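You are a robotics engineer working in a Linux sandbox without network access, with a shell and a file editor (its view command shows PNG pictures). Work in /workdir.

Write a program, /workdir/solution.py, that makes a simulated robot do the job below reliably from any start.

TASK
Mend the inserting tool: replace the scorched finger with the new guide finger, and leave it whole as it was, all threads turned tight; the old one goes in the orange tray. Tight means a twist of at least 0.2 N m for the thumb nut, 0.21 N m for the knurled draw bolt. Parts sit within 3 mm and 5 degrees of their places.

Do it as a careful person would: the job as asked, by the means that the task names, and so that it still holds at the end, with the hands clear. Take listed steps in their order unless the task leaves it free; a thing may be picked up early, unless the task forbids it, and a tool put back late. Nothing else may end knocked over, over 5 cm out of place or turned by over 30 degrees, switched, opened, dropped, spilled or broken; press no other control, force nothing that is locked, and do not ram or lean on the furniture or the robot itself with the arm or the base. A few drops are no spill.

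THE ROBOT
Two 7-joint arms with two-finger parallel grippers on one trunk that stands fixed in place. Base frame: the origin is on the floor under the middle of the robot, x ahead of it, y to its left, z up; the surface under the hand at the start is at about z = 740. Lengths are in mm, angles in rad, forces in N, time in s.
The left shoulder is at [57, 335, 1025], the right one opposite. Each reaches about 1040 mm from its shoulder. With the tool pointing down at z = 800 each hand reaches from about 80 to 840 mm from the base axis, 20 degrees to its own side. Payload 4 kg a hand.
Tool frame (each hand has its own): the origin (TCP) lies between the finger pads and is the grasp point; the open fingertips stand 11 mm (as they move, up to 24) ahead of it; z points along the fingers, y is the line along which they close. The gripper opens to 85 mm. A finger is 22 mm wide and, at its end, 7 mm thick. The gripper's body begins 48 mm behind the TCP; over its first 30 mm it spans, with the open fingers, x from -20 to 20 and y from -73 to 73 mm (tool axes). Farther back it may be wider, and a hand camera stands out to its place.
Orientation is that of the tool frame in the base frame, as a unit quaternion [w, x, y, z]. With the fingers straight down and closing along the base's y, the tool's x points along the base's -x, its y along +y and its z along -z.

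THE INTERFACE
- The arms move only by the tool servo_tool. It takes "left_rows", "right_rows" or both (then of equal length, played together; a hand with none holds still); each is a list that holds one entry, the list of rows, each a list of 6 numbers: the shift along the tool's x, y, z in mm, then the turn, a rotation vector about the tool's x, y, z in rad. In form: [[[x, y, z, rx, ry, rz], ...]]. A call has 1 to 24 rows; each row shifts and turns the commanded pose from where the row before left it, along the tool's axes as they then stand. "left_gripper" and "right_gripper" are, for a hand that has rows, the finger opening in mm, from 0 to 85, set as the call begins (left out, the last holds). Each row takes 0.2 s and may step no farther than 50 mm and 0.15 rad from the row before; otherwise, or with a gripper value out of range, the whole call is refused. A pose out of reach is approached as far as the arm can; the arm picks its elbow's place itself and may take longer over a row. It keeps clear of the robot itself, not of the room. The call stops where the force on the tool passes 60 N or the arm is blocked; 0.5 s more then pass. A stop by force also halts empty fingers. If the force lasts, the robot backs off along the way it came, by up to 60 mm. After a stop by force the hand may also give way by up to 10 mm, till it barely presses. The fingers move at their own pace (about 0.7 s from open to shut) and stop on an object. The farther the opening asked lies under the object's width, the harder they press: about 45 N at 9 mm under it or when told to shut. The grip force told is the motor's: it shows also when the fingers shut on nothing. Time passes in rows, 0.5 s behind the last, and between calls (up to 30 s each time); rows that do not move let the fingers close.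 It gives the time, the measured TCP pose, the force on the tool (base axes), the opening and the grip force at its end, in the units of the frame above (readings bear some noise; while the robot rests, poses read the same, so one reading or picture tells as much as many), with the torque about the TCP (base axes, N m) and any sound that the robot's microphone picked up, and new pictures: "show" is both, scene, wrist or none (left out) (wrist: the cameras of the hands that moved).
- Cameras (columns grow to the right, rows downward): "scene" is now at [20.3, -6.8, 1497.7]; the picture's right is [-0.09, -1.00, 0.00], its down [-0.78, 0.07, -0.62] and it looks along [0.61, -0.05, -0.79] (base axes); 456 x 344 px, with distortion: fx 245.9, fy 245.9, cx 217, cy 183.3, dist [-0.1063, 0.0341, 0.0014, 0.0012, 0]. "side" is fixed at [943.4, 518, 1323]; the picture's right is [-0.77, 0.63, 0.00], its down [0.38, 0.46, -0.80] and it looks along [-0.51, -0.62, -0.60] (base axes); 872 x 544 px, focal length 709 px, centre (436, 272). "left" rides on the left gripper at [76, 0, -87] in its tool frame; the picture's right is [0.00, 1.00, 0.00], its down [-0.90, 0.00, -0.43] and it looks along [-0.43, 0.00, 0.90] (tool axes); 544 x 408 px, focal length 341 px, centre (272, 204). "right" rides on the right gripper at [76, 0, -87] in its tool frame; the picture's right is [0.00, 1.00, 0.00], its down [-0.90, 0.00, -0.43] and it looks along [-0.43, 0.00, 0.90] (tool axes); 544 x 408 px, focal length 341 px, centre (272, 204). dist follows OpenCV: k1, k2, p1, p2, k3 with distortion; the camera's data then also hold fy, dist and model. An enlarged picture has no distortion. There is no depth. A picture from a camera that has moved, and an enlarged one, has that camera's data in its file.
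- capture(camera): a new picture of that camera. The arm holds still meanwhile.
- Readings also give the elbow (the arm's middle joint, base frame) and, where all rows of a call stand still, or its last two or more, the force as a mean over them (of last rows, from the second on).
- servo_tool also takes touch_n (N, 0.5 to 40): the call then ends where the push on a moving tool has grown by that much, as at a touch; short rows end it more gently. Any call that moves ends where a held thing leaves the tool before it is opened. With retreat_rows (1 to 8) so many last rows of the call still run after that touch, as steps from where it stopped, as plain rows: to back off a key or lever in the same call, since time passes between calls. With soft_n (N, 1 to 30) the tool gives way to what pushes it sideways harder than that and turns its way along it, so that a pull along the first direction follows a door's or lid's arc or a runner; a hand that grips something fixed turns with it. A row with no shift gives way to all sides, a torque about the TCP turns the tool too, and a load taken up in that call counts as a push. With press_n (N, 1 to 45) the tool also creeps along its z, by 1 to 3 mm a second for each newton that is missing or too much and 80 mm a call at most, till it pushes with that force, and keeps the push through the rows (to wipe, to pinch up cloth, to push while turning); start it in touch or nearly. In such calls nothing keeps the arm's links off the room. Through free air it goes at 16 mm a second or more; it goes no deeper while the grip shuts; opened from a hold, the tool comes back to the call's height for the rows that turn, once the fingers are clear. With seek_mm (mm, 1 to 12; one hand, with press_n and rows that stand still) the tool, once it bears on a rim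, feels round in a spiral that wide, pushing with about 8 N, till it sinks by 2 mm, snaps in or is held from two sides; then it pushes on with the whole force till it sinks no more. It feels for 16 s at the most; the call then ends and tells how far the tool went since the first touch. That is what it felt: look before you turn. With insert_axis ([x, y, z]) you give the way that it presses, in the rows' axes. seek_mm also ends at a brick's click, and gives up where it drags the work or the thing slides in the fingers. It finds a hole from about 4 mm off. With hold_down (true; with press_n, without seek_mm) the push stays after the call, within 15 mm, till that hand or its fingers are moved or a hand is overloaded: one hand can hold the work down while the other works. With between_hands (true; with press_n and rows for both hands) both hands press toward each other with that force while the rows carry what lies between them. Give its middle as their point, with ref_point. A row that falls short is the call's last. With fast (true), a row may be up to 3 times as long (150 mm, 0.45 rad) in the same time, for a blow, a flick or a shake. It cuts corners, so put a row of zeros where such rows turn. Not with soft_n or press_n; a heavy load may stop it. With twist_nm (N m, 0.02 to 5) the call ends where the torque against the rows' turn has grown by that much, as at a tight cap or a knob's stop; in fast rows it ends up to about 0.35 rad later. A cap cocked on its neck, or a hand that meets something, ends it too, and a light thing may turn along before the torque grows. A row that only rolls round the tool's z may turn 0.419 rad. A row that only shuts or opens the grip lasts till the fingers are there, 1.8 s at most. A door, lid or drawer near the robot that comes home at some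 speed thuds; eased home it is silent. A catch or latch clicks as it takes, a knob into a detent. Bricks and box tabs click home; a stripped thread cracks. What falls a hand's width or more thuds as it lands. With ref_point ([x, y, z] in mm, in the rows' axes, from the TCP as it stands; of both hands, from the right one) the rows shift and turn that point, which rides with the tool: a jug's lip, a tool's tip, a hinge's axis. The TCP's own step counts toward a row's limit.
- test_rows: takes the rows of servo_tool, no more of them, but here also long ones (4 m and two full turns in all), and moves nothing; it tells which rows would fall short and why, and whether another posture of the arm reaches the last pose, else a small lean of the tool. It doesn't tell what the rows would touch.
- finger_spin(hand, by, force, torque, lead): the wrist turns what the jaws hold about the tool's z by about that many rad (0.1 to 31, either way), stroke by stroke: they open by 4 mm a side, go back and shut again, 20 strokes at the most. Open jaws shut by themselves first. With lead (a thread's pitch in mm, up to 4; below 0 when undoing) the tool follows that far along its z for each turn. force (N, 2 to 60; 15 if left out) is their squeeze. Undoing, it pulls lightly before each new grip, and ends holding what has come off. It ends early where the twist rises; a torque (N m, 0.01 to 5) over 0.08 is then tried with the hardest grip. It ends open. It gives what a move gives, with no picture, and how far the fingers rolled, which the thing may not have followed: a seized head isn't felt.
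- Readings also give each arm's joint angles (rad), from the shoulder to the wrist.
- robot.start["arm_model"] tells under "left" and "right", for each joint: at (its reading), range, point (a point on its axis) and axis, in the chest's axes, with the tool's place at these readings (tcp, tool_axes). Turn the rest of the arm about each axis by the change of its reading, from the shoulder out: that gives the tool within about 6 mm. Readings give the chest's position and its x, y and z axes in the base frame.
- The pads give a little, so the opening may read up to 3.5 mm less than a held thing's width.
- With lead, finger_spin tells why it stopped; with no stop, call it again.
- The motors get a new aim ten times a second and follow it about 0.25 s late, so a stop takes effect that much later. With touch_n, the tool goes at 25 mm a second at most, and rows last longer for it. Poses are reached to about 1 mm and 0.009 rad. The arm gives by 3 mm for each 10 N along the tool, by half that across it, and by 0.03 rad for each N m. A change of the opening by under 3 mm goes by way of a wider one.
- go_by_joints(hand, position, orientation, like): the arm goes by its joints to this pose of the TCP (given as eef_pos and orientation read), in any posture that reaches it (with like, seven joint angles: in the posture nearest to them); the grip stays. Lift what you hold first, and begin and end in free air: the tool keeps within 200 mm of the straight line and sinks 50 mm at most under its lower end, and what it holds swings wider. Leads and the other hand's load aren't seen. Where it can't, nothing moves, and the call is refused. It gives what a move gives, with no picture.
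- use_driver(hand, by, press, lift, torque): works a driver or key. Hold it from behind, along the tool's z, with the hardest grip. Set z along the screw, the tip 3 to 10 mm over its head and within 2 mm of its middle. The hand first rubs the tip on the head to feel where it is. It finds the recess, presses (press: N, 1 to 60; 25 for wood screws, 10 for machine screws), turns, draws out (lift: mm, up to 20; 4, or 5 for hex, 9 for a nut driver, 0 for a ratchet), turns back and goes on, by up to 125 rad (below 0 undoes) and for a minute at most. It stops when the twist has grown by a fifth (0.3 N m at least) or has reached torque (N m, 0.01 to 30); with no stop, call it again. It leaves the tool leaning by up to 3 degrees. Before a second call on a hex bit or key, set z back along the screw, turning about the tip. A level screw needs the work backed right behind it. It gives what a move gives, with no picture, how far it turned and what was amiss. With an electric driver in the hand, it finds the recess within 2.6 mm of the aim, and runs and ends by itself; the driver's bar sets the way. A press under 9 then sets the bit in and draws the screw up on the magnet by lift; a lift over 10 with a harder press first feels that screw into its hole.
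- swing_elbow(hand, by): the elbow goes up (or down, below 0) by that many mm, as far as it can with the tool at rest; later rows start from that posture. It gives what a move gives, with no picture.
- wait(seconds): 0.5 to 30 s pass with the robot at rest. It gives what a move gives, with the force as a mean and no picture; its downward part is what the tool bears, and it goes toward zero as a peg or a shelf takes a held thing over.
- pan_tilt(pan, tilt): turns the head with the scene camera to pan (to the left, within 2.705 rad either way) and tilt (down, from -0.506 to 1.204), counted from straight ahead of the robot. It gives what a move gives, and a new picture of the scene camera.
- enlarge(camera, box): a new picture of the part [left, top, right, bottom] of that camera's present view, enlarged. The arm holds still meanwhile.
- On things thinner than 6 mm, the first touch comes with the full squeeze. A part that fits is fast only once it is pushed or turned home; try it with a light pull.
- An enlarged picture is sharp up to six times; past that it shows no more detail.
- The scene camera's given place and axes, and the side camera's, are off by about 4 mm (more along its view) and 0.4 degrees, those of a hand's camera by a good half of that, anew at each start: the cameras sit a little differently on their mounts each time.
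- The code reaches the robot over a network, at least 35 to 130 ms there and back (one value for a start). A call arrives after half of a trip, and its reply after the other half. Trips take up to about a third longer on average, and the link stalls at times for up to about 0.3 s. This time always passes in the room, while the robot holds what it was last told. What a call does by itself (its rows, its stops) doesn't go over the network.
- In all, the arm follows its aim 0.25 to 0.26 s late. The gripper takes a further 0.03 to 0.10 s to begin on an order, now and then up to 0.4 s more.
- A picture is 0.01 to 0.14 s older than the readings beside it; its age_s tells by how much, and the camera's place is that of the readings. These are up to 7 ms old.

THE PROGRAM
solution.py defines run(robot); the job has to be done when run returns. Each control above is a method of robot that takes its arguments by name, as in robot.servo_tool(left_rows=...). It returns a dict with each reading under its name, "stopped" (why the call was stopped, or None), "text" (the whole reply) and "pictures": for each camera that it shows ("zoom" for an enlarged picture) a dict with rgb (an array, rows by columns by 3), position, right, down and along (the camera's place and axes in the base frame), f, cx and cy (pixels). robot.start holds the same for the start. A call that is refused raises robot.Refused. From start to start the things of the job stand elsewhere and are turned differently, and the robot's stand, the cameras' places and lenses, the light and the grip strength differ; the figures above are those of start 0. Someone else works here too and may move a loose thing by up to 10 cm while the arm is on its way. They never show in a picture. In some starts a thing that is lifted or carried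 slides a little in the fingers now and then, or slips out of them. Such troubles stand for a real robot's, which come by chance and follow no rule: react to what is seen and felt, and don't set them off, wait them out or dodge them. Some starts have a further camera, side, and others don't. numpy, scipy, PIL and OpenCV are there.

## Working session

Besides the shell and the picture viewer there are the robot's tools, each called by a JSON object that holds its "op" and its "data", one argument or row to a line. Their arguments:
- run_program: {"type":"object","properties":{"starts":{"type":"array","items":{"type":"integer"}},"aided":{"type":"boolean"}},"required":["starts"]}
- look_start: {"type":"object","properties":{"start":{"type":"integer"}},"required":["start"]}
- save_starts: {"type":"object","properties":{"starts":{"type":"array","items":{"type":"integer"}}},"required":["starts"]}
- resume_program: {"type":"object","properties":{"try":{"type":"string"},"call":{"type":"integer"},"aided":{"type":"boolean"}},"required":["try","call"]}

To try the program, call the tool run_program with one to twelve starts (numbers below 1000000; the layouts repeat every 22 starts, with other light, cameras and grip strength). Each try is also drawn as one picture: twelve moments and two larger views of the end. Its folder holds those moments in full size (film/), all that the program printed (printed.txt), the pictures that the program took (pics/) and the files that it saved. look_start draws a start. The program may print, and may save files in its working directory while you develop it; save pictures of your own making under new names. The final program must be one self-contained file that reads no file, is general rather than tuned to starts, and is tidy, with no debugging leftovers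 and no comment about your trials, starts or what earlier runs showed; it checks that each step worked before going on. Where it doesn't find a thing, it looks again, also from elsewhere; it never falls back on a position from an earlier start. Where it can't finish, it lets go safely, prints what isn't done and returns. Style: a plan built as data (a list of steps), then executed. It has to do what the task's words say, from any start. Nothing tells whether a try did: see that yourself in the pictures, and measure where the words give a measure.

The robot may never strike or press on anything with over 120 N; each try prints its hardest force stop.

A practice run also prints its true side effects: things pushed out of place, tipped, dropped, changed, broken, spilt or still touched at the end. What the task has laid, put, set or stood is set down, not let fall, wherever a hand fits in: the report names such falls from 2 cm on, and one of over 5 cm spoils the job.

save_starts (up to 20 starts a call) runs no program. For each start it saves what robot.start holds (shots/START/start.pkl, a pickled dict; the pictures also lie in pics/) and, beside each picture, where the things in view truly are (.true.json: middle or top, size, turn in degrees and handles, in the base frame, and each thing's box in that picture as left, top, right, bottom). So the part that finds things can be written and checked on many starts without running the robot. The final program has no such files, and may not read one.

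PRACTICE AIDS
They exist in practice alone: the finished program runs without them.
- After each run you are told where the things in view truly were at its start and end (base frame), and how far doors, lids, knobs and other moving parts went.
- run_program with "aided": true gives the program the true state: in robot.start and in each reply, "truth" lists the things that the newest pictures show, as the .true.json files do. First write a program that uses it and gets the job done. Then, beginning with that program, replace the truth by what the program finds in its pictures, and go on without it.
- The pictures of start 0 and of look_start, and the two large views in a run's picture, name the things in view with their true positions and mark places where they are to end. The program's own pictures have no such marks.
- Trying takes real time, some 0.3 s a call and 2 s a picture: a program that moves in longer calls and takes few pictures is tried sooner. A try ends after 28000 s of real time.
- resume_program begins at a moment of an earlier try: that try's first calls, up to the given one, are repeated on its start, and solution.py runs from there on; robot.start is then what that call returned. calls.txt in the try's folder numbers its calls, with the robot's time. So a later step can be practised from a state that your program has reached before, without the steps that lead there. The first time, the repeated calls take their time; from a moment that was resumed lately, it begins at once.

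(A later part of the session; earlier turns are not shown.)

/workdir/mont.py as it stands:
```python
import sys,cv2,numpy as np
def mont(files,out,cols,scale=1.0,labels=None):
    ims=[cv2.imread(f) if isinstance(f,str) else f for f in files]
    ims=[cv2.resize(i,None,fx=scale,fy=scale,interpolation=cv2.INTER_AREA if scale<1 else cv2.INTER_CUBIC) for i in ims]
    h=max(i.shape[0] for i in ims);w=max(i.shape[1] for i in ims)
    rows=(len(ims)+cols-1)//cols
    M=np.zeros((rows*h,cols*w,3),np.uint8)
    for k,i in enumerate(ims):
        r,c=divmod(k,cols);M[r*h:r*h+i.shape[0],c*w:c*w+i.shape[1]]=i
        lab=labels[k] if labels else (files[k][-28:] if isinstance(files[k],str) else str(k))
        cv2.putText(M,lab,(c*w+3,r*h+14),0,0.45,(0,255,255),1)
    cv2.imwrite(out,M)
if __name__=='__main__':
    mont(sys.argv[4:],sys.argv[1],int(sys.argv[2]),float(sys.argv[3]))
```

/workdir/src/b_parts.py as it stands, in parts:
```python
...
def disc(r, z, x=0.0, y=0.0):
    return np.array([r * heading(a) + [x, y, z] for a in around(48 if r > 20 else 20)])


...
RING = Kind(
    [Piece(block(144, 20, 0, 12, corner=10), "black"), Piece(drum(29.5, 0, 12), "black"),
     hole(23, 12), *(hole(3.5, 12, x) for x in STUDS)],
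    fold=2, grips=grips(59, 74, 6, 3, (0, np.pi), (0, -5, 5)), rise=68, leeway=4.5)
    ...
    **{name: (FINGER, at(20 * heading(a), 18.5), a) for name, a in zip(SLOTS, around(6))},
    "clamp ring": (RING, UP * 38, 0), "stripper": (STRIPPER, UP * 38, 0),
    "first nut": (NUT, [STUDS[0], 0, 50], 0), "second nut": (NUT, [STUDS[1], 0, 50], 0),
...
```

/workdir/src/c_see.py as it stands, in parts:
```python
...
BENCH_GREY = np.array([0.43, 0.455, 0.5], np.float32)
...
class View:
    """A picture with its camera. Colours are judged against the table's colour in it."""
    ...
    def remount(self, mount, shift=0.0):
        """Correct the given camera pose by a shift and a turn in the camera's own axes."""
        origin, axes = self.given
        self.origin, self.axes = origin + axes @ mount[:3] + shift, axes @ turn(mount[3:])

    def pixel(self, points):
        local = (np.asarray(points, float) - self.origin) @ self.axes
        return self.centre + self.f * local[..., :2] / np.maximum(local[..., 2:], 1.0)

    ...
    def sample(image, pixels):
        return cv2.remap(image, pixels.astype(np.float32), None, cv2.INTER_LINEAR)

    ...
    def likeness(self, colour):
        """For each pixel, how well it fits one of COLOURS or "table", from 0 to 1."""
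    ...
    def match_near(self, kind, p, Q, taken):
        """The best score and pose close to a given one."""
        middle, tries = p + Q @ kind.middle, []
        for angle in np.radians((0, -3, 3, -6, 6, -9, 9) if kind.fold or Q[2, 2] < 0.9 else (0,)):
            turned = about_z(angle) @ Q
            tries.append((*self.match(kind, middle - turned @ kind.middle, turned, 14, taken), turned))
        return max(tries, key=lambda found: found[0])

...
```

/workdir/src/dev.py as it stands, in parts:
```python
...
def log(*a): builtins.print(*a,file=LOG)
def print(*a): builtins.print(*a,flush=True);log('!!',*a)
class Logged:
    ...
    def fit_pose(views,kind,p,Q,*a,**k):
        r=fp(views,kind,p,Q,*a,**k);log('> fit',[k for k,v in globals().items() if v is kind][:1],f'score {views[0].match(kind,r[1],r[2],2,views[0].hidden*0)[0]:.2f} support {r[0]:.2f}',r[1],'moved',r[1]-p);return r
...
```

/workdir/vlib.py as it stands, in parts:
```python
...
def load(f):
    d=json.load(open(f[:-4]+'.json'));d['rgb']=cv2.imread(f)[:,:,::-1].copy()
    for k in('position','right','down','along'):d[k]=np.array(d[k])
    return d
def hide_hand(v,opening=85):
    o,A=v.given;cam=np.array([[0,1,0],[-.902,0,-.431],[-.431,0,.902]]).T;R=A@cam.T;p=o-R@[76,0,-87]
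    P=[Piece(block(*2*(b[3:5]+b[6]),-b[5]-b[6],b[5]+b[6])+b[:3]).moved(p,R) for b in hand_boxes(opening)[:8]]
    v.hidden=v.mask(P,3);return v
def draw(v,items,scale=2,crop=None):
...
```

```bash
cd /workdir; awk '/^=== 15/{f=1} /^=== 17/{f=0} f' runs/029_start0/log.txt | grep -v '^>' | sed -e 's/ el \[.*\]//' -e 's/stopped in row/STOP/' -e 's/(left hand): the force on the tool changed.*//' | cut -c1-170
```

```text
=== 15 fit ['second nut'] call 374 t=673.4
  #375 [676.5] l rows=6 gripp=85.0: [646.1 271.8 866.5] lean [-0.1  0.2] y-100 F [ 0.7  0.2 -1. ] T -0.01 op 84.9 0 j7 1.8
  #376 capture left None
  #377 capture side None
  #378 [680.7] l rows=11 gripp=33.0: [643.4 252.9 804.7] lean [-0.2  0.1] y-30 F [-0.7 -0.5 -0.6] T 0.01 op 33.1 0 j7 0.8
  #379 [683.0] l rows=8 touch=5: [642.8 253.9 769. ] lean [-0.2  0.1] y-30 F [-0.2 -0.2 -0.2] T -0.03 op 33.1 0 j7 0.8
  #380 [684.0] l rows=2: [642.4 252.5 769.6] lean [-0.2  0.1] y-30 F [-0.1  0.4  0.1] T 0.0 op 33.1 0 j7 0.8
  #381 [685.0] l rows=2: [643.9 253.8 769.6] lean [-0.2  0.1] y-30 F [-1.1 -0.8  1.4] T -0.02 op 33.1 0 j7 0.8
  #382 [686.2] l rows=1 gripp=0.0: [643.9 253.6 769.7] lean [-0.2  0.1] y-30 F [0.  0.3 0.3] T 0.0 op 26.0 44 j7 0.8
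  #383 [687.7] l rows=4 touch=8: [643.  254.  784.5] lean [-0.2  0.1] y-30 F [0.6 0.2 0.4] T 0.03 op 26.0 45 j7 0.8
  #384 [688.6] l rows=1: [641.8 253.8 798.7] lean [0.1 0.1] y-30 F [-0.5  0.  -0.4] T -0.04 op 26.0 45 j7 0.8
  #385 [690.4] l rows=6: [605.2 161.6 840.2] lean [ 0.2 -0.1] y-30 F [ 0.3  0.1 -0.1] T -0.04 op 26.0 45 j7 0.6
  #386 [691.5] l rows=2: [605.5 163.2 839.6] lean [0.1 0.1] y-30 F [-1.1  0.3  0.1] T -0.01 op 26.0 44 j7 0.6
  #387 [692.5] l rows=2 touch=4: [605.1 164.4 831. ] lean [0.1 0.1] y-30 F [-0.6 -0.4 -0.5] T -0.01 op 26.0 44 j7 0.6
  #388 [694.4] l rows=7 touch=4: [604.1 162.5 825.6] lean [0.3 0.1] y-30 F [ 0.  -1.4 -0.3] T -0.05 op 26.0 45 j7 0.6 STOP 6 
  #389 [695.4] l rows=1 gripp=33.0: [604.4 163.7 825.5] lean [0.3 0.1] y-30 F [-0.4 -0.5  0. ] T 0.0 op 32.8 0 j7 0.6
  #390 [696.6] l rows=3: [604.8 163.6 860.9] lean [0.4 0. ] y-30 F [ 0.3  0.4 -0.2] T -0.02 op 32.8 0 j7 0.6
=== 16 screw_on ['second nut'] call 390 t=696.6
  #391 [700.9] l rows=18 gripp=33.0: [604.7 163.7 858.4] lean [-0.   0.2] y99 F [-0.7  0.2  0.6] T -0.01 op 32.8 0 j7 -1.4
  #392 [702.9] l rows=7 touch=5: [604.7 162.9 822.7] lean [-0.1  0.2] y98 F [-0.1 -0.2 -0.2] T 0.0 op 32.8 0 j7 -1.4
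  #393 [703.9] l rows=1 gripp=20.5: [605.  163.  822.8] lean [-0.   0.2] y99 F [0.7 0.2 0.1] T 0.05 op 25.6 17 j7 -1.4
  #394 [704.7] l rows=1: [604.9 163.  822.8] lean [-0.   0.2] y99 F [ 2.7 -0.4  0.1] T -0.02 op 25.6 18 j7 -1.4
  #395 [709.0] l rows=12 twist=0.12: [604.1 161.9 821.8] lean [-0.1  0.1] y-165 F [ 1.4 -3.3  0.7] T 0.01 op 25.2 17 j7 2.0
  #396 [710.0] l rows=1 gripp=33.0: [604.1 164.  821.7] lean [-0.1 -0. ] y-165 F [ 0.2 -0.5 -0.3] T 0.0 op 33.8 0 j7 2.0
  #397 [714.2] l rows=12: [604.9 162.7 822.7] lean [-0.1 -0.1] y99 F [ 0.3  0.7 -0.2] T 0.01 op 33.8 0 j7 -1.4
  #398 [715.1] l rows=1: [604.7 163.  823.4] lean [-0.2 -0.1] y98 F [ 0.3 -0.7 -0.3] T -0.01 op 33.8 0 j7 -1.4
  #399 [716.1] l rows=1 gripp=20.5: [604.8 163.6 823.6] lean [-0.1 -0.1] y98 F [1.9 0.4 0.3] T 0.02 op 26.1 20 j7 -1.4
  #400 [716.9] l rows=1: [604.8 163.6 823.6] lean [-0.1 -0.2] y98 F [ 2.8 -0.5  0.4] T 0.02 op 26.1 20 j7 -1.4
  #401 [721.2] l rows=12 twist=0.12: [603.8 161.9 823. ] lean [-0.3 -0.3] y-166 F [ 0.1 -3.7  0.3] T -0.03 op 25.5 20 j7 2.0
  #402 [722.7] l rows=1 gripp=33.0: [603.8 162.  823.1] lean [-0.3 -0.2] y-166 F [-0.1 -0.2 -0. ] T -0.01 op 32.9 0 j7 2.0
  #403 [727.2] l rows=12: [603.9 163.6 823.3] lean [-0.2 -0.1] y99 F [-0.1  0.3 -0.3] T 0.0 op 32.9 0 j7 -1.4
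  #404 [728.0] l rows=1: [604.  163.5 823.3] lean [-0.2 -0.1] y98 F [-1.  -0.1  0.5] T -0.01 op 32.9 0 j7 -1.4
  #405 [729.2] l rows=1 gripp=20.5: [604.7 163.5 823.7] lean [ 0.  -0.2] y98 F [ 2.  -0.1 -0.1] T 0.0 op 26.2 22 j7 -1.4
  #406 [730.1] l rows=1: [604.7 163.5 823.7] lean [ 0.  -0.2] y98 F [ 2.4 -0.7 -0.8] T -0.02 op 26.2 22 j7 -1.4
  #407 [734.3] l rows=12 twist=0.12: [604.2 162.  822.9] lean [-0.1  0.1] y-165 F [-0.7 -1.7 -0.3] T 0.05 op 26.2 22 j7 2.0
  #408 [735.7] l rows=2 touch=4: [604.2 162.  822.9] lean [-0.3 -0. ] y-165 F [ 0.  -2.9 -0.6] T 0.02 op 26.2 22 j7 2.0 STOP 2 
  #409 [736.5] l rows=1: [604.1 162.  822.9] lean [ 0.1 -0.1] y-165 F [-0.1 -3.6 -0.1] T -0.03 op 26.2 22 j7 2.0
  #410 [737.5] l rows=1 gripp=33.0: [604.7 163.5 822.8] lean [ 0.1 -0.1] y-165 F [-0.  -1.  -0.3] T -0.01 op 33.3 0 j7 2.0
  #411 [741.8] l rows=12: [604.4 164.2 823.8] lean [0.5 0. ] y99 F [ 0.8  0.4 -0.6] T 0.01 op 33.3 0 j7 -1.4
  #412 [742.6] l rows=1: [604.2 163.9 823.4] lean [-0.1 -0.1] y98 F [ 0.7 -0.5  0.3] T 0.01 op 33.3 0 j7 -1.4
  #413 [743.6] l rows=2: [604.3 164.2 823.4] lean [-0.1 -0.1] y98 F [-0.2 -0.6  0.2] T -0.01 op 33.3 0 j7 -1.4
  #414 [744.6] l rows=2: [605.2 162.4 823.8] lean [-0.1 -0.1] y98 F [-0.4 -0.3 -0.4] T 0.02 op 33.3 0 j7 -1.4
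  #415 [745.7] l rows=1 gripp=20.5: [604.9 162.4 823.9] lean [-0.2 -0. ] y98 F [-0.9  0.1  0.5] T -0.01 op 25.8 22 j7 -1.4
  #416 [746.5] l rows=1: [604.8 162.4 823.9] lean [-0.1 -0.1] y98 F [-1.3  0.8  1.9] T -0.05 op 25.8 22 j7 -1.4
  #417 [750.8] l rows=12 twist=0.12: [603.8 162.2 822.6] lean [0.1 0.1] y-165 F [-1.5 -2.  -0.2] T -0.02 op 25.0 20 j7 2.0
  #418 [751.9] l rows=1 gripp=33.0: [604.  163.2 822.7] lean [0.3 0. ] y-165 F [-0.1 -0.4 -0.2] T 0.02 op 33.8 0 j7 2.0
  #419 [756.1] l rows=12: [604.8 163.3 822.7] lean [ 0.2 -0.1] y99 F [-0.2  0.3 -0.5] T -0.01 op 33.8 0 j7 -1.3
  #420 [756.9] l rows=1: [604.6 162.9 823.4] lean [ 0.2 -0.1] y98 F [-0.3 -0.3  0.6] T -0.01 op 33.8 0 j7 -1.3
  #421 [758.0] l rows=1 gripp=20.5: [604.8 162.9 823.5] lean [ 0.2 -0.1] y98 F [ 0.3 -0.2 -0.1] T 0.02 op 25.6 20 j7 -1.3
  #422 [758.8] l rows=1: [604.8 162.9 823.5] lean [ 0.2 -0.1] y98 F [-0.3  0.2  2.6] T 0.02 op 25.6 19 j7 -1.3
  #423 [763.0] l rows=12 twist=0.12: [604.  162.  822.3] lean [-0.   0.1] y-166 F [-1.8 -3.1  0.7] T 0.05 op 25.3 18 j7 2.0
  #424 [764.7] l rows=1 gripp=33.0: [604.  162.  822.3] lean [-0.   0.2] y-166 F [-0.1 -0.3  0.3] T 0.02 op 32.4 0 j7 2.0
  #425 [769.0] l rows=12: [605.  163.8 822.5] lean [0.2 0. ] y99 F [0.7 0.1 0.3] T 0.04 op 32.4 0 j7 -1.4
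  #426 [769.8] l rows=1: [605.2 163.5 823.8] lean [ 0.1 -0.1] y98 F [-0.3  0.3  0.8] T -0.01 op 32.4 0 j7 -1.4
  #427 [770.8] l rows=2: [604.  162.6 823.8] lean [ 0.1 -0.1] y98 F [-0.5  0.6  0.1] T -0.04 op 32.4 0 j7 -1.4
  #428 [771.8] l rows=2: [604.  162.6 823.7] lean [0.2 0. ] y98 F [ 0.3  0.4 -0.7] T 0.0 op 32.4 0 j7 -1.4
  #429 [772.9] l rows=1 gripp=20.5: [604.7 162.2 824.2] lean [ 0.1 -0.1] y98 F [ 0.9 -1.   0.3] T -0.01 op 25.6 20 j7 -1.4
  #430 [773.7] l rows=1: [604.7 162.2 824.2] lean [ 0.2 -0.1] y98 F [ 1.4 -2.3  2.2] T -0.02 op 25.6 20 j7 -1.4
  #431 [777.9] l rows=12 twist=0.12: [604.7 162.  822.7] lean [0.1 0.2] y-165 F [-0.2 -2.4 -0.2] T 0.0 op 25.3 18 j7 2.0
  #432 [778.9] l rows=1 gripp=33.0: [604.8 163.  823.1] lean [0.1 0.2] y-165 F [-0.1 -0.7 -0.5] T -0.01 op 32.7 0 j7 2.0
  #433 [783.4] l rows=12: [604.7 163.1 822.9] lean [-0.2  0.1] y99 F [-0.3 -0.1  0. ] T 0.0 op 32.7 0 j7 -1.4
  #434 [784.2] l rows=1: [604.6 163.8 823.3] lean [-0.3 -0. ] y99 F [ 0.3 -0.5  0.7] T 0.02 op 32.7 0 j7 -1.4
  #435 [785.2] l rows=2: [604.5 163.8 823.2] lean [-0.3 -0. ] y99 F [1.  0.2 0.3] T 0.01 op 32.7 0 j7 -1.4
  #436 [786.2] l rows=2: [604.2 163.3 823. ] lean [0. 0.] y98 F [0.  0.6 0.1] T -0.04 op 32.7 0 j7 -1.4
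  #437 [787.2] l rows=1 gripp=20.5: [604.7 163.4 823.2] lean [0. 0.] y98 F [ 1.  -0.   0.2] T 0.01 op 26.3 19 j7 -1.4
  #438 [788.0] l rows=1: [604.7 163.4 823.2] lean [0. 0.] y98 F [ 3.5 -0.3  1.9] T 0.02 op 26.3 19 j7 -1.4
  #439 [792.5] l rows=12 twist=0.12: [603.8 161.8 822.5] lean [0.1 0.1] y-165 F [-0.4 -2.4 -0.7] T 0.04 op 25.5 20 j7 2.0
  #440 [793.9] l rows=1 gripp=33.0: [603.9 163.4 822.6] lean [0.1 0.1] y-165 F [ 0.3 -1.2 -0.1] T -0.03 op 32.9 0 j7 2.0
  #441 [798.4] l rows=12: [603.9 162.9 822.8] lean [-0.1 -0.1] y98 F [-0.2  0.1  0.5] T 0.0 op 32.9 0 j7 -1.4
  #442 [799.2] l rows=1: [603.6 163.6 824.2] lean [0. 0.] y99 F [ 0.2  0.5 -0.1] T -0.02 op 32.9 0 j7 -1.4
  #443 [800.2] l rows=2: [605.  163.6 824.1] lean [0. 0.] y99 F [-0.2  0.7 -0.4] T -0.04 op 32.9 0 j7 -1.4
  #444 [801.2] l rows=1 gripp=20.5: [604.7 163.6 824.1] lean [0. 0.] y99 F [-0.1  0.   0. ] T 0.0 op 25.8 22 j7 -1.4
  #445 [802.0] l rows=1: [604.8 163.6 824.1] lean [0. 0.] y99 F [-0.4  0.9  2.5] T -0.02 op 25.8 22 j7 -1.4
  #446 [806.4] l rows=12 twist=0.12: [603.7 162.  823. ] lean [0.1 0.1] y-166 F [-3.4 -2.   0.1] T -0.01 op 25.8 22 j7 2.0
  #447 [807.6] l rows=1 gripp=33.0: [605.6 163.2 822.8] lean [0.1 0.1] y-165 F [-0.9 -0.7 -0. ] T -0.02 op 33.1 0 j7 2.0
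  #448 [812.1] l rows=12: [605.1 163.4 822.9] lean [0.1 0.2] y99 F [-0.7  0.  -0.7] T -0.01 op 33.1 0 j7 -1.4
  #449 [812.9] l rows=1: [605.1 163.5 822.9] lean [0.2 0. ] y98 F [ 0.  -0.6 -0.1] T 0.0 op 33.1 0 j7 -1.4
  #450 [813.9] l rows=2: [605.  163.3 824.4] lean [0.2 0. ] y98 F [-0.3  0.4 -0.1] T -0.03 op 33.1 0 j7 -1.4
  #451 [814.9] l rows=1 gripp=20.5: [604.6 163.8 824.1] lean [0.1 0.2] y98 F [ 0.3  1.3 -0.1] T 0.01 op 26.3 22 j7 -1.4
  #452 [815.8] l rows=1: [604.6 163.7 824.1] lean [0.2 0.3] y98 F [-0.2  2.5  1.5] T -0.03 op 26.3 22 j7 -1.4
  #453 [817.7] l rows=12 twist=0.12: [605.  162.3 823.5] lean [0.2 0.1] y13 F [-0.8  0.   0.5] T -0.04 op 25.0 20 j7 -0.5 STOP 5 (left hand): the torque grew by the amoun
  #454 [818.8] l rows=1 gripp=33.0: [605.  162.3 823.5] lean [0.2 0.1] y13 F [0.  0.2 0.3] T 0.0 op 33.6 0 j7 -0.5
  #455 [820.6] l rows=4: [605.1 162.  824.1] lean [0.4 0.4] y98 F [ 0.8  0.6 -0.1] T -0.03 op 33.6 0 j7 -1.3
  #456 [821.4] l rows=1: [605.1 163.  823.4] lean [ 0.2 -0.1] y99 F [ 0.6 -0.7  0.2] T 0.0 op 33.6 0 j7 -1.3
  #457 [822.4] l rows=2: [605.2 163.  823.5] lean [-0.3 -0. ] y99 F [ 0.2  0.3 -0.4] T 0.0 op 33.6 0 j7 -1.3
  #458 [823.5] l rows=2: [603.8 163.5 823.2] lean [-0.2 -0. ] y99 F [ 0.2 -0.3  0.6] T 0.01 op 33.6 0 j7 -1.3
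  #459 [824.7] l rows=1 gripp=0.0: [604.7 163.6 823.8] lean [-0.1 -0.1] y99 F [ 1.9  0.1 -0.2] T 0.02 op 25.7 44 j7 -1.3
  #460 [825.5] l rows=1: [604.7 163.6 823.8] lean [-0.1 -0.1] y99 F [4.4 1.  1. ] T 0.0 op 25.7 45 j7 -1.3
  #461 [826.3] l rows=1: [604.8 163.6 823.8] lean [-0.2 -0. ] y96 F [ 3.2 -0.7  1.7] T 0.12 op 25.7 45 j7 -1.3
  #462 [827.2] l rows=1: [604.9 163.6 823.8] lean [-0.2 -0. ] y92 F [ 3.3 -0.5  1.6] T 0.12 op 25.7 45 j7 -1.2
  #463 [828.0] l rows=1: [605.  163.6 823.8] lean [0. 0.] y88 F [0.2 1.5 3.1] T 0.21 op 25.7 45 j7 -1.2
  #464 [828.8] l rows=1: [605.1 163.6 823.8] lean [0.  0.2] y84 F [ 2.4 -0.3  2.3] T 0.26 op 25.7 45 j7 -1.1
  #465 [829.6] l rows=1: [605.1 163.6 823.8] lean [0.  0.2] y80 F [3.  1.6 2.3] T 0.26 op 25.7 45 j7 -1.0
  #466 [830.5] l rows=1: [605.2 163.5 823.8] lean [0.2 0.3] y76 F [4.2 2.4 1.8] T 0.32 op 25.7 45 j7 -1.0
  #467 [831.3] l rows=1: [605.3 163.5 823.5] lean [0.2 0.3] y72 F [3.9 0.9 2.2] T 0.41 op 25.7 44 j7 -0.9
  #468 [832.3] l rows=1 gripp=33.0: [604.7 163.2 822.3] lean [0.2 0.3] y71 F [0.2 0.1 0.6] T 0.04 op 33.2 0 j7 -0.9
  #469 [833.5] l rows=3: [604.2 162.9 856.9] lean [0.2 0.3] y71 F [-0.8  0.6  0. ] T -0.01 op 33.2 0 j7 -0.9
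```

```bash
cd /workdir; awk '/^=== 14/{f=1} /^=== 15/{f=0} f' runs/029_start0/log.txt | grep -n capture | head -20; ls runs/029_start0/pics/*_left.png | tr '\n' ' '; ls runs/029_start13/pics/*_left.png | tr '\n' ' '; cat g6.py | head -60
```

```text
4:  #348 capture left None
8:  #350 capture left None
12:  #352 capture left None
16:  #355 capture left None
20:  #357 capture left None
24:  #359 capture left None
27:  #361 capture left None
31:  #362 capture side None
runs/029_start0/pics/000_left.png runs/029_start0/pics/009_left.png runs/029_start0/pics/012_left.png runs/029_start0/pics/014_left.png runs/029_start0/pics/018_left.png runs/029_start0/pics/021_left.png runs/029_start0/pics/023_left.png runs/029_start0/pics/090_left.png runs/029_start0/pics/105_left.png runs/029_start0/pics/121_left.png runs/029_start0/pics/224_left.png runs/029_start0/pics/322_left.png runs/029_start0/pics/337_left.png runs/029_start0/pics/353_left.png runs/029_start0/pics/355_left.png runs/029_start0/pics/357_left.png runs/029_start0/pics/374_left.png runs/029_start0/pics/392_left.png runs/029_start0/pics/394_left.png runs/029_start0/pics/396_left.png runs/029_start0/pics/399_left.png runs/029_start0/pics/401_left.png runs/029_start0/pics/403_left.png runs/029_start0/pics/405_left.png runs/029_start0/pics/421_left.png runs/029_start0/pics/521_left.png runs/029_start0/pics/628_left.png runs/029_start0/pics/644_left.png runs/029_start0/pics/663_left.png runs/029_start13/pics/000_left.png runs/029_start13/pics/007_left.png runs/029_start13/pics/009_left.png runs/029_start13/pics/012_left.png runs/029_start13/pics/016_left.png runs/029_start13/pics/018_left.png runs/029_start13/pics/021_left.png runs/029_start13/pics/083_left.png runs/029_start13/pics/102_left.png runs/029_start13/pics/117_left.png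 runs/029_start13/pics/217_left.png runs/029_start13/pics/312_left.png runs/029_start13/pics/325_left.png runs/029_start13/pics/340_left.png runs/029_start13/pics/342_left.png runs/029_start13/pics/344_left.png runs/029_start13/pics/362_left.png runs/029_start13/pics/380_left.png runs/029_start13/pics/382_left.png runs/029_start13/pics/384_left.png runs/029_start13/pics/387_left.png runs/029_start13/pics/403_left.png runs/029_start13/pics/498_left.png runs/029_start13/pics/604_left.png runs/029_start13/pics/623_left.png runs/029_start13/pics/639_left.png from g5 import *
V,tp,tQ,m=calib(0);table=V[4].table;print(table,V[0].table)
fs=[f for r in(17,18,19,20) for f in sorted(glob.glob(f'runs/0{r}_start0/pics/*_left.png')) if '/000_' not in f]
K=dict(cap=CAP,strip=STRIPPER,nut=NUT,ring=RING,bolt=BOLT);cases={k:[] for k in K};ims=[]
for f in fs:
    v=hide_hand(View(load(f),table),33 if '_left' in f else 85);v.hidden*=0;v.hidden[250:]=1;v.remount(m);taken=v.mask([x.moved(tp,tQ) for x in TOOL.shape],4);items=[];o=[]
    for n,k in K.items():
        att=[about_z(a)@turn([0,k.lying,0]) for a in around(24)] if k.lying else [about_z(a) for a in around(12 if k.fold else 1,np.pi)]
        sc,p,Q=v.search(k,att,tp[2],taken)
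        if sc>0.3:
            q,p,Q=fit_pose([v],k,p,Q);o.append(f'{n} {sc:.2f} {q:.2f} {p}');items.append((k.shape,p,Q))
            if sc>0.55:cases[n].append([v,p,Q,(5,5,.1)])
    print(f[5:8],f[-12:-9],*o)
    if items:ims.append(draw(v,items,1.5)[:400])
mont(ims[:12],'v/a.png',3,0.8)
print('cap',dims(lambda g:Kind([Piece(drum(g[0],0,21.5,bevel=g[1])),hole(g[2],21.5)]),[28,2,8.5],cases['cap'],1,(4,3,2,2)))
print('strip',dims(lambda g:Kind([Piece(drum(g[0],0,g[1])),Piece(drum(g[2],g[1],71)),hole(g[3],71)]),[16.3,10,8,4],cases['strip'],1,(4,3,2,2)))
print('nut',dims(lambda g:Kind([Piece(drum(g[0],g[1],17)),hole(g[2],17)]),[12.3,4,3],cases['nut'],1,(4,3,2,2)))
```

```bash
cd /workdir; P=runs/029_start0/pics; Q=runs/029_start13/pics; python3 mont.py v/m.png 3 0.9 $P/392_left.png $P/396_left.png $P/399_left.png $P/405_left.png $Q/380_left.png $Q/387_left.png; cat g5.py | head -70
```

```text
from vlib import *
def calib(s):
    info=json.loads(open(f'runs/026_start{s}/printed.txt').read().strip().split('\n')[-1])
    fs=[x for x in sorted(glob.glob(f'runs/026_start{s}/pics/*_{info["side"]}.png')) if '/000_' not in x]
    V=[hide_hand(View(load(f))) for f in fs]+[View(load(sorted(glob.glob(f'runs/026_start{s}/pics/*_zoom.png'))[-1]))]
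    p,Q=at(info['C'],740),about_z(info['yaw'])
    def pose_of(x):
        for w in V:w.remount(x[4:])
        return p+x[:3],about_z(x[3])@Q
    x,q=fit_edges(V[:4],TOOL.shape,pose_of,[5,5,2,.05,2,2,2,.005,.005,.005],(9,7,5,3,2,2))
    return V,*pose_of(x),x[4:]
def dims(make,g,cases,spread,reaches=(9,7,5,4,3,2.5,2,2)):
    g=np.array(g,float)
    for reach in reaches:
        K=make(g);A=[];b=[]
        for c in cases:
            v=c[0]
            if c[3] is not None:q,c[1],c[2]=fit_pose([v],K,c[1],c[2],c[3])
            p,Q=c[1:3]
            for i,pc in enumerate(K.shape):
                if not pc.traced:continue
                sh=[Piece(o.points,o.colour,j==i,o.solid) for j,o in enumerate(K.shape)]
                pts,n=v.outline(sh,p,Q)
                if len(pts)<3:continue
                px=v.pixel(pts@Q.T+p);off,w=v.edges(px,n,reach)
                idx=np.argmin(np.linalg.norm(pts[:,None]-pc.points[None],axis=2),1);J=[]
                for k in range(len(g)):
                    h=g.copy();h[k]+=.01;dP=(make(h).shape[i].points-pc.points)[idx]
                    J.append(np.sum((v.pixel((pts+dP)@Q.T+p)-px)*n,1)/.01)
                w=w/(1+(off/(reach/2))**2);A.append(np.array(J).T*w[:,None]);b.append(off*w)
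        A=np.concatenate(A);b=np.concatenate(b);g=g+np.linalg.solve(A.T@A+np.eye(len(g))*spread,A.T@b)
    return g
if __name__=='__main__':
    cases=[];ims=[]
    for s in [0,2,4,7,13,15,21]:
        V,p,Q,m=calib(s);cases.append([V[-1],p+Q@[210,60,0],Q,None]);cases.append([V[5],p+Q@[210,60,0],Q,None])
    def make(g):
        a,b,t,x,r,zb,bx,by,bz,cx,cy,cz=g
        return Kind(fold=2,shape=[*(Piece(block(a-bx/2,b,0,t,s*(a+bx/2)/2),'steel') for s in(-1,1)),*(Piece(drum(r,t,zb,s*x)) for s in(-1,1)),Piece(block(bx,by,0,bz),'cream'),Piece(block(cx,cy,bz,cz),'cream'),*[Piece(q.points+[0,0,4],None,False) for q in FINGER.shape]])
    g=dims(make,[37,22,1.5,26.5,4.5,4.5,31,27,4,21,21,20],cases,3,(12,9,7,5,4,3,2.5,2,2));print(g)
    for c in cases:
        q,p,Q=fit_pose([c[0]],make(g),c[1],c[2]);print(round(q,2),p-c[1],end=' | ')
    mont([draw(c[0],[(make(g).shape[:6]+[q.moved(UP*4,LEVEL) for q in FINGER.shape],c[1],c[2])],2,720) for c in cases[0:12:2]],'v/a.png',3,0.8)
```

View /workdir/v/m.png

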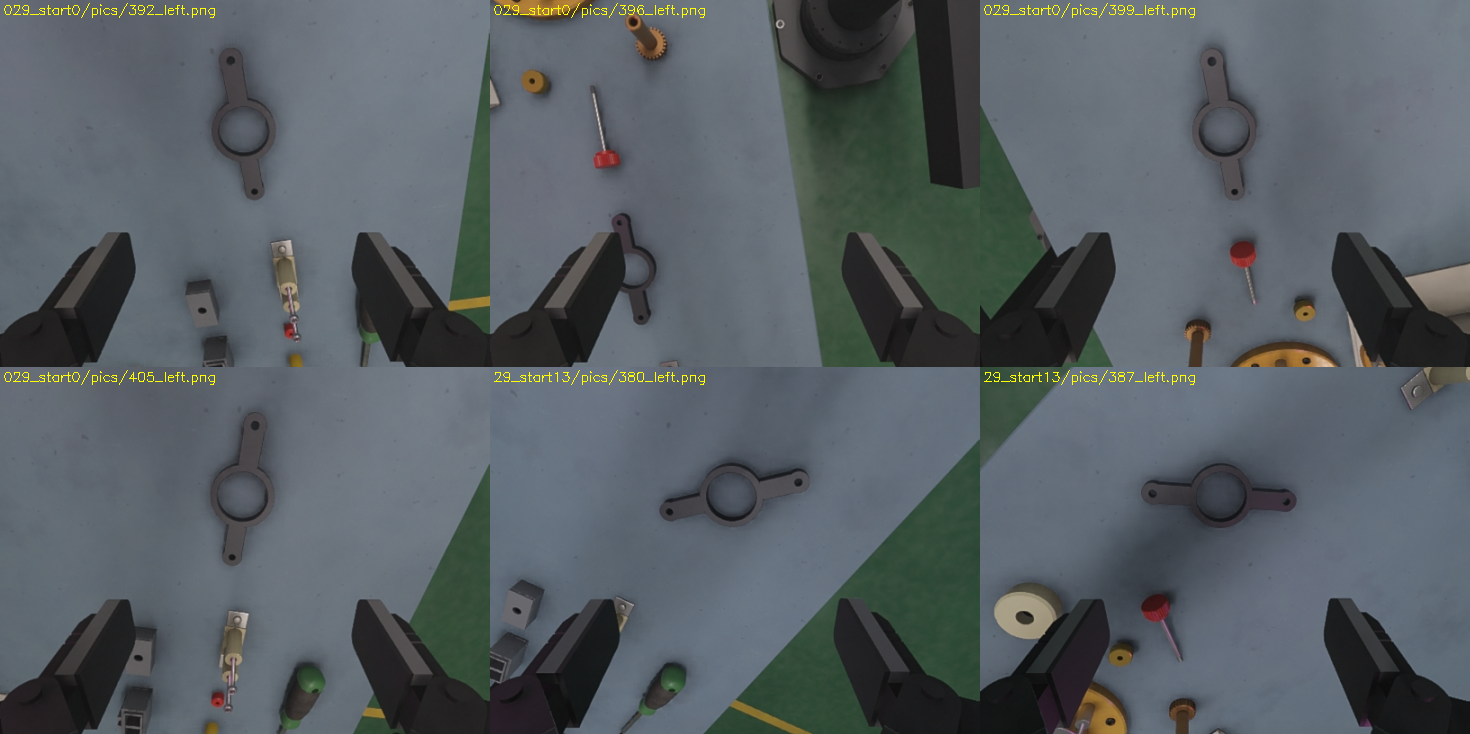

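```bash
cd /workdir; cat > h1.py <<'E'
from g5 import *
import pickle
def state(run,step):
    return pickle.load(open(f'runs/{run}/states.pkl','rb'))[step][2]
def views(run,nums,step,side=0):
    d=state(run,step);m,t,s=d['arms'][side];o=[]
    for n in nums:
        v=hide_hand(View(load(f'runs/{run}/pics/{n:03d}_{("left","right")[side]}.png'),t));v.remount(m,s);o.append(v)
    return o,{n:(p,Q) for n,k,p,Q,seat,pl in d['bench'][2]}
if __name__=='__main__':
    ims=[];cases=[]
    for run,nums in (('029_start0',(392,399,405)),('029_start13',(380,387))):
        V,T=views(run,nums,14)
        for v in V:
            p,Q=T['clamp ring'];q,p2,Q2=fit_pose([v],RING,p,Q);sc,p3,Q3=v.match_near(RING,p,Q,v.hidden*0);print(q,p2-p,sc,p3-p)
            c=v.pixel(p);ims.append(draw(v,[(RING.shape,p2,Q2)],3,620));cases.append([v,p2,Q2,(5,5,.1)])
            px=v.pixel(disc(26,12)@Q.T+p);col=v.sample(v.rgb*(BENCH_GREY/v.table),px[None])[0];print(np.median(col,0),np.log(np.median(col,0)/BENCH_GREY))
    l=V[0].likeness('black');ims.append(cv2.getRectSubPix(cv2.resize(np.uint8(255*l),None,fx=3,fy=3),(620,620),tuple(map(float,3*V[0].pixel(p))))[...,None].repeat(3,2))
    mont(ims,'v/a.png',3,0.8)
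E
python3 h1.py
```

```text
0.6426633530060899 [-0.82 -0.24  0.03] 0.5018709897994995 [-0.91 -5.15  0.  ]
[0.31 0.29 0.31] [-0.32 -0.44 -0.47]
0.5387611597566604 [-0.32 -0.17  0.03] 0.46045657992362976 [0.86 5.12 0.  ]
[0.35 0.33 0.36] [-0.2  -0.32 -0.34]
0.5698600336253539 [-0.36  0.48  0.03] 0.49747300148010254 [ 0.45 -2.61  0.  ]
[0.33 0.31 0.34] [-0.26 -0.37 -0.4 ]
0.5876159412127142 [ 0.84 -0.28  0.01] 0.5682207345962524 [ 0.42 -5.84  0.  ]
[0.32 0.31 0.33] [-0.29 -0.39 -0.42]
0.5985472847937974 [ 0.54 -0.66 -0.  ] 0.8263761401176453 [-1.75 -1.97  0.  ]
[0.24 0.21 0.24] [-0.58 -0.78 -0.73]
```

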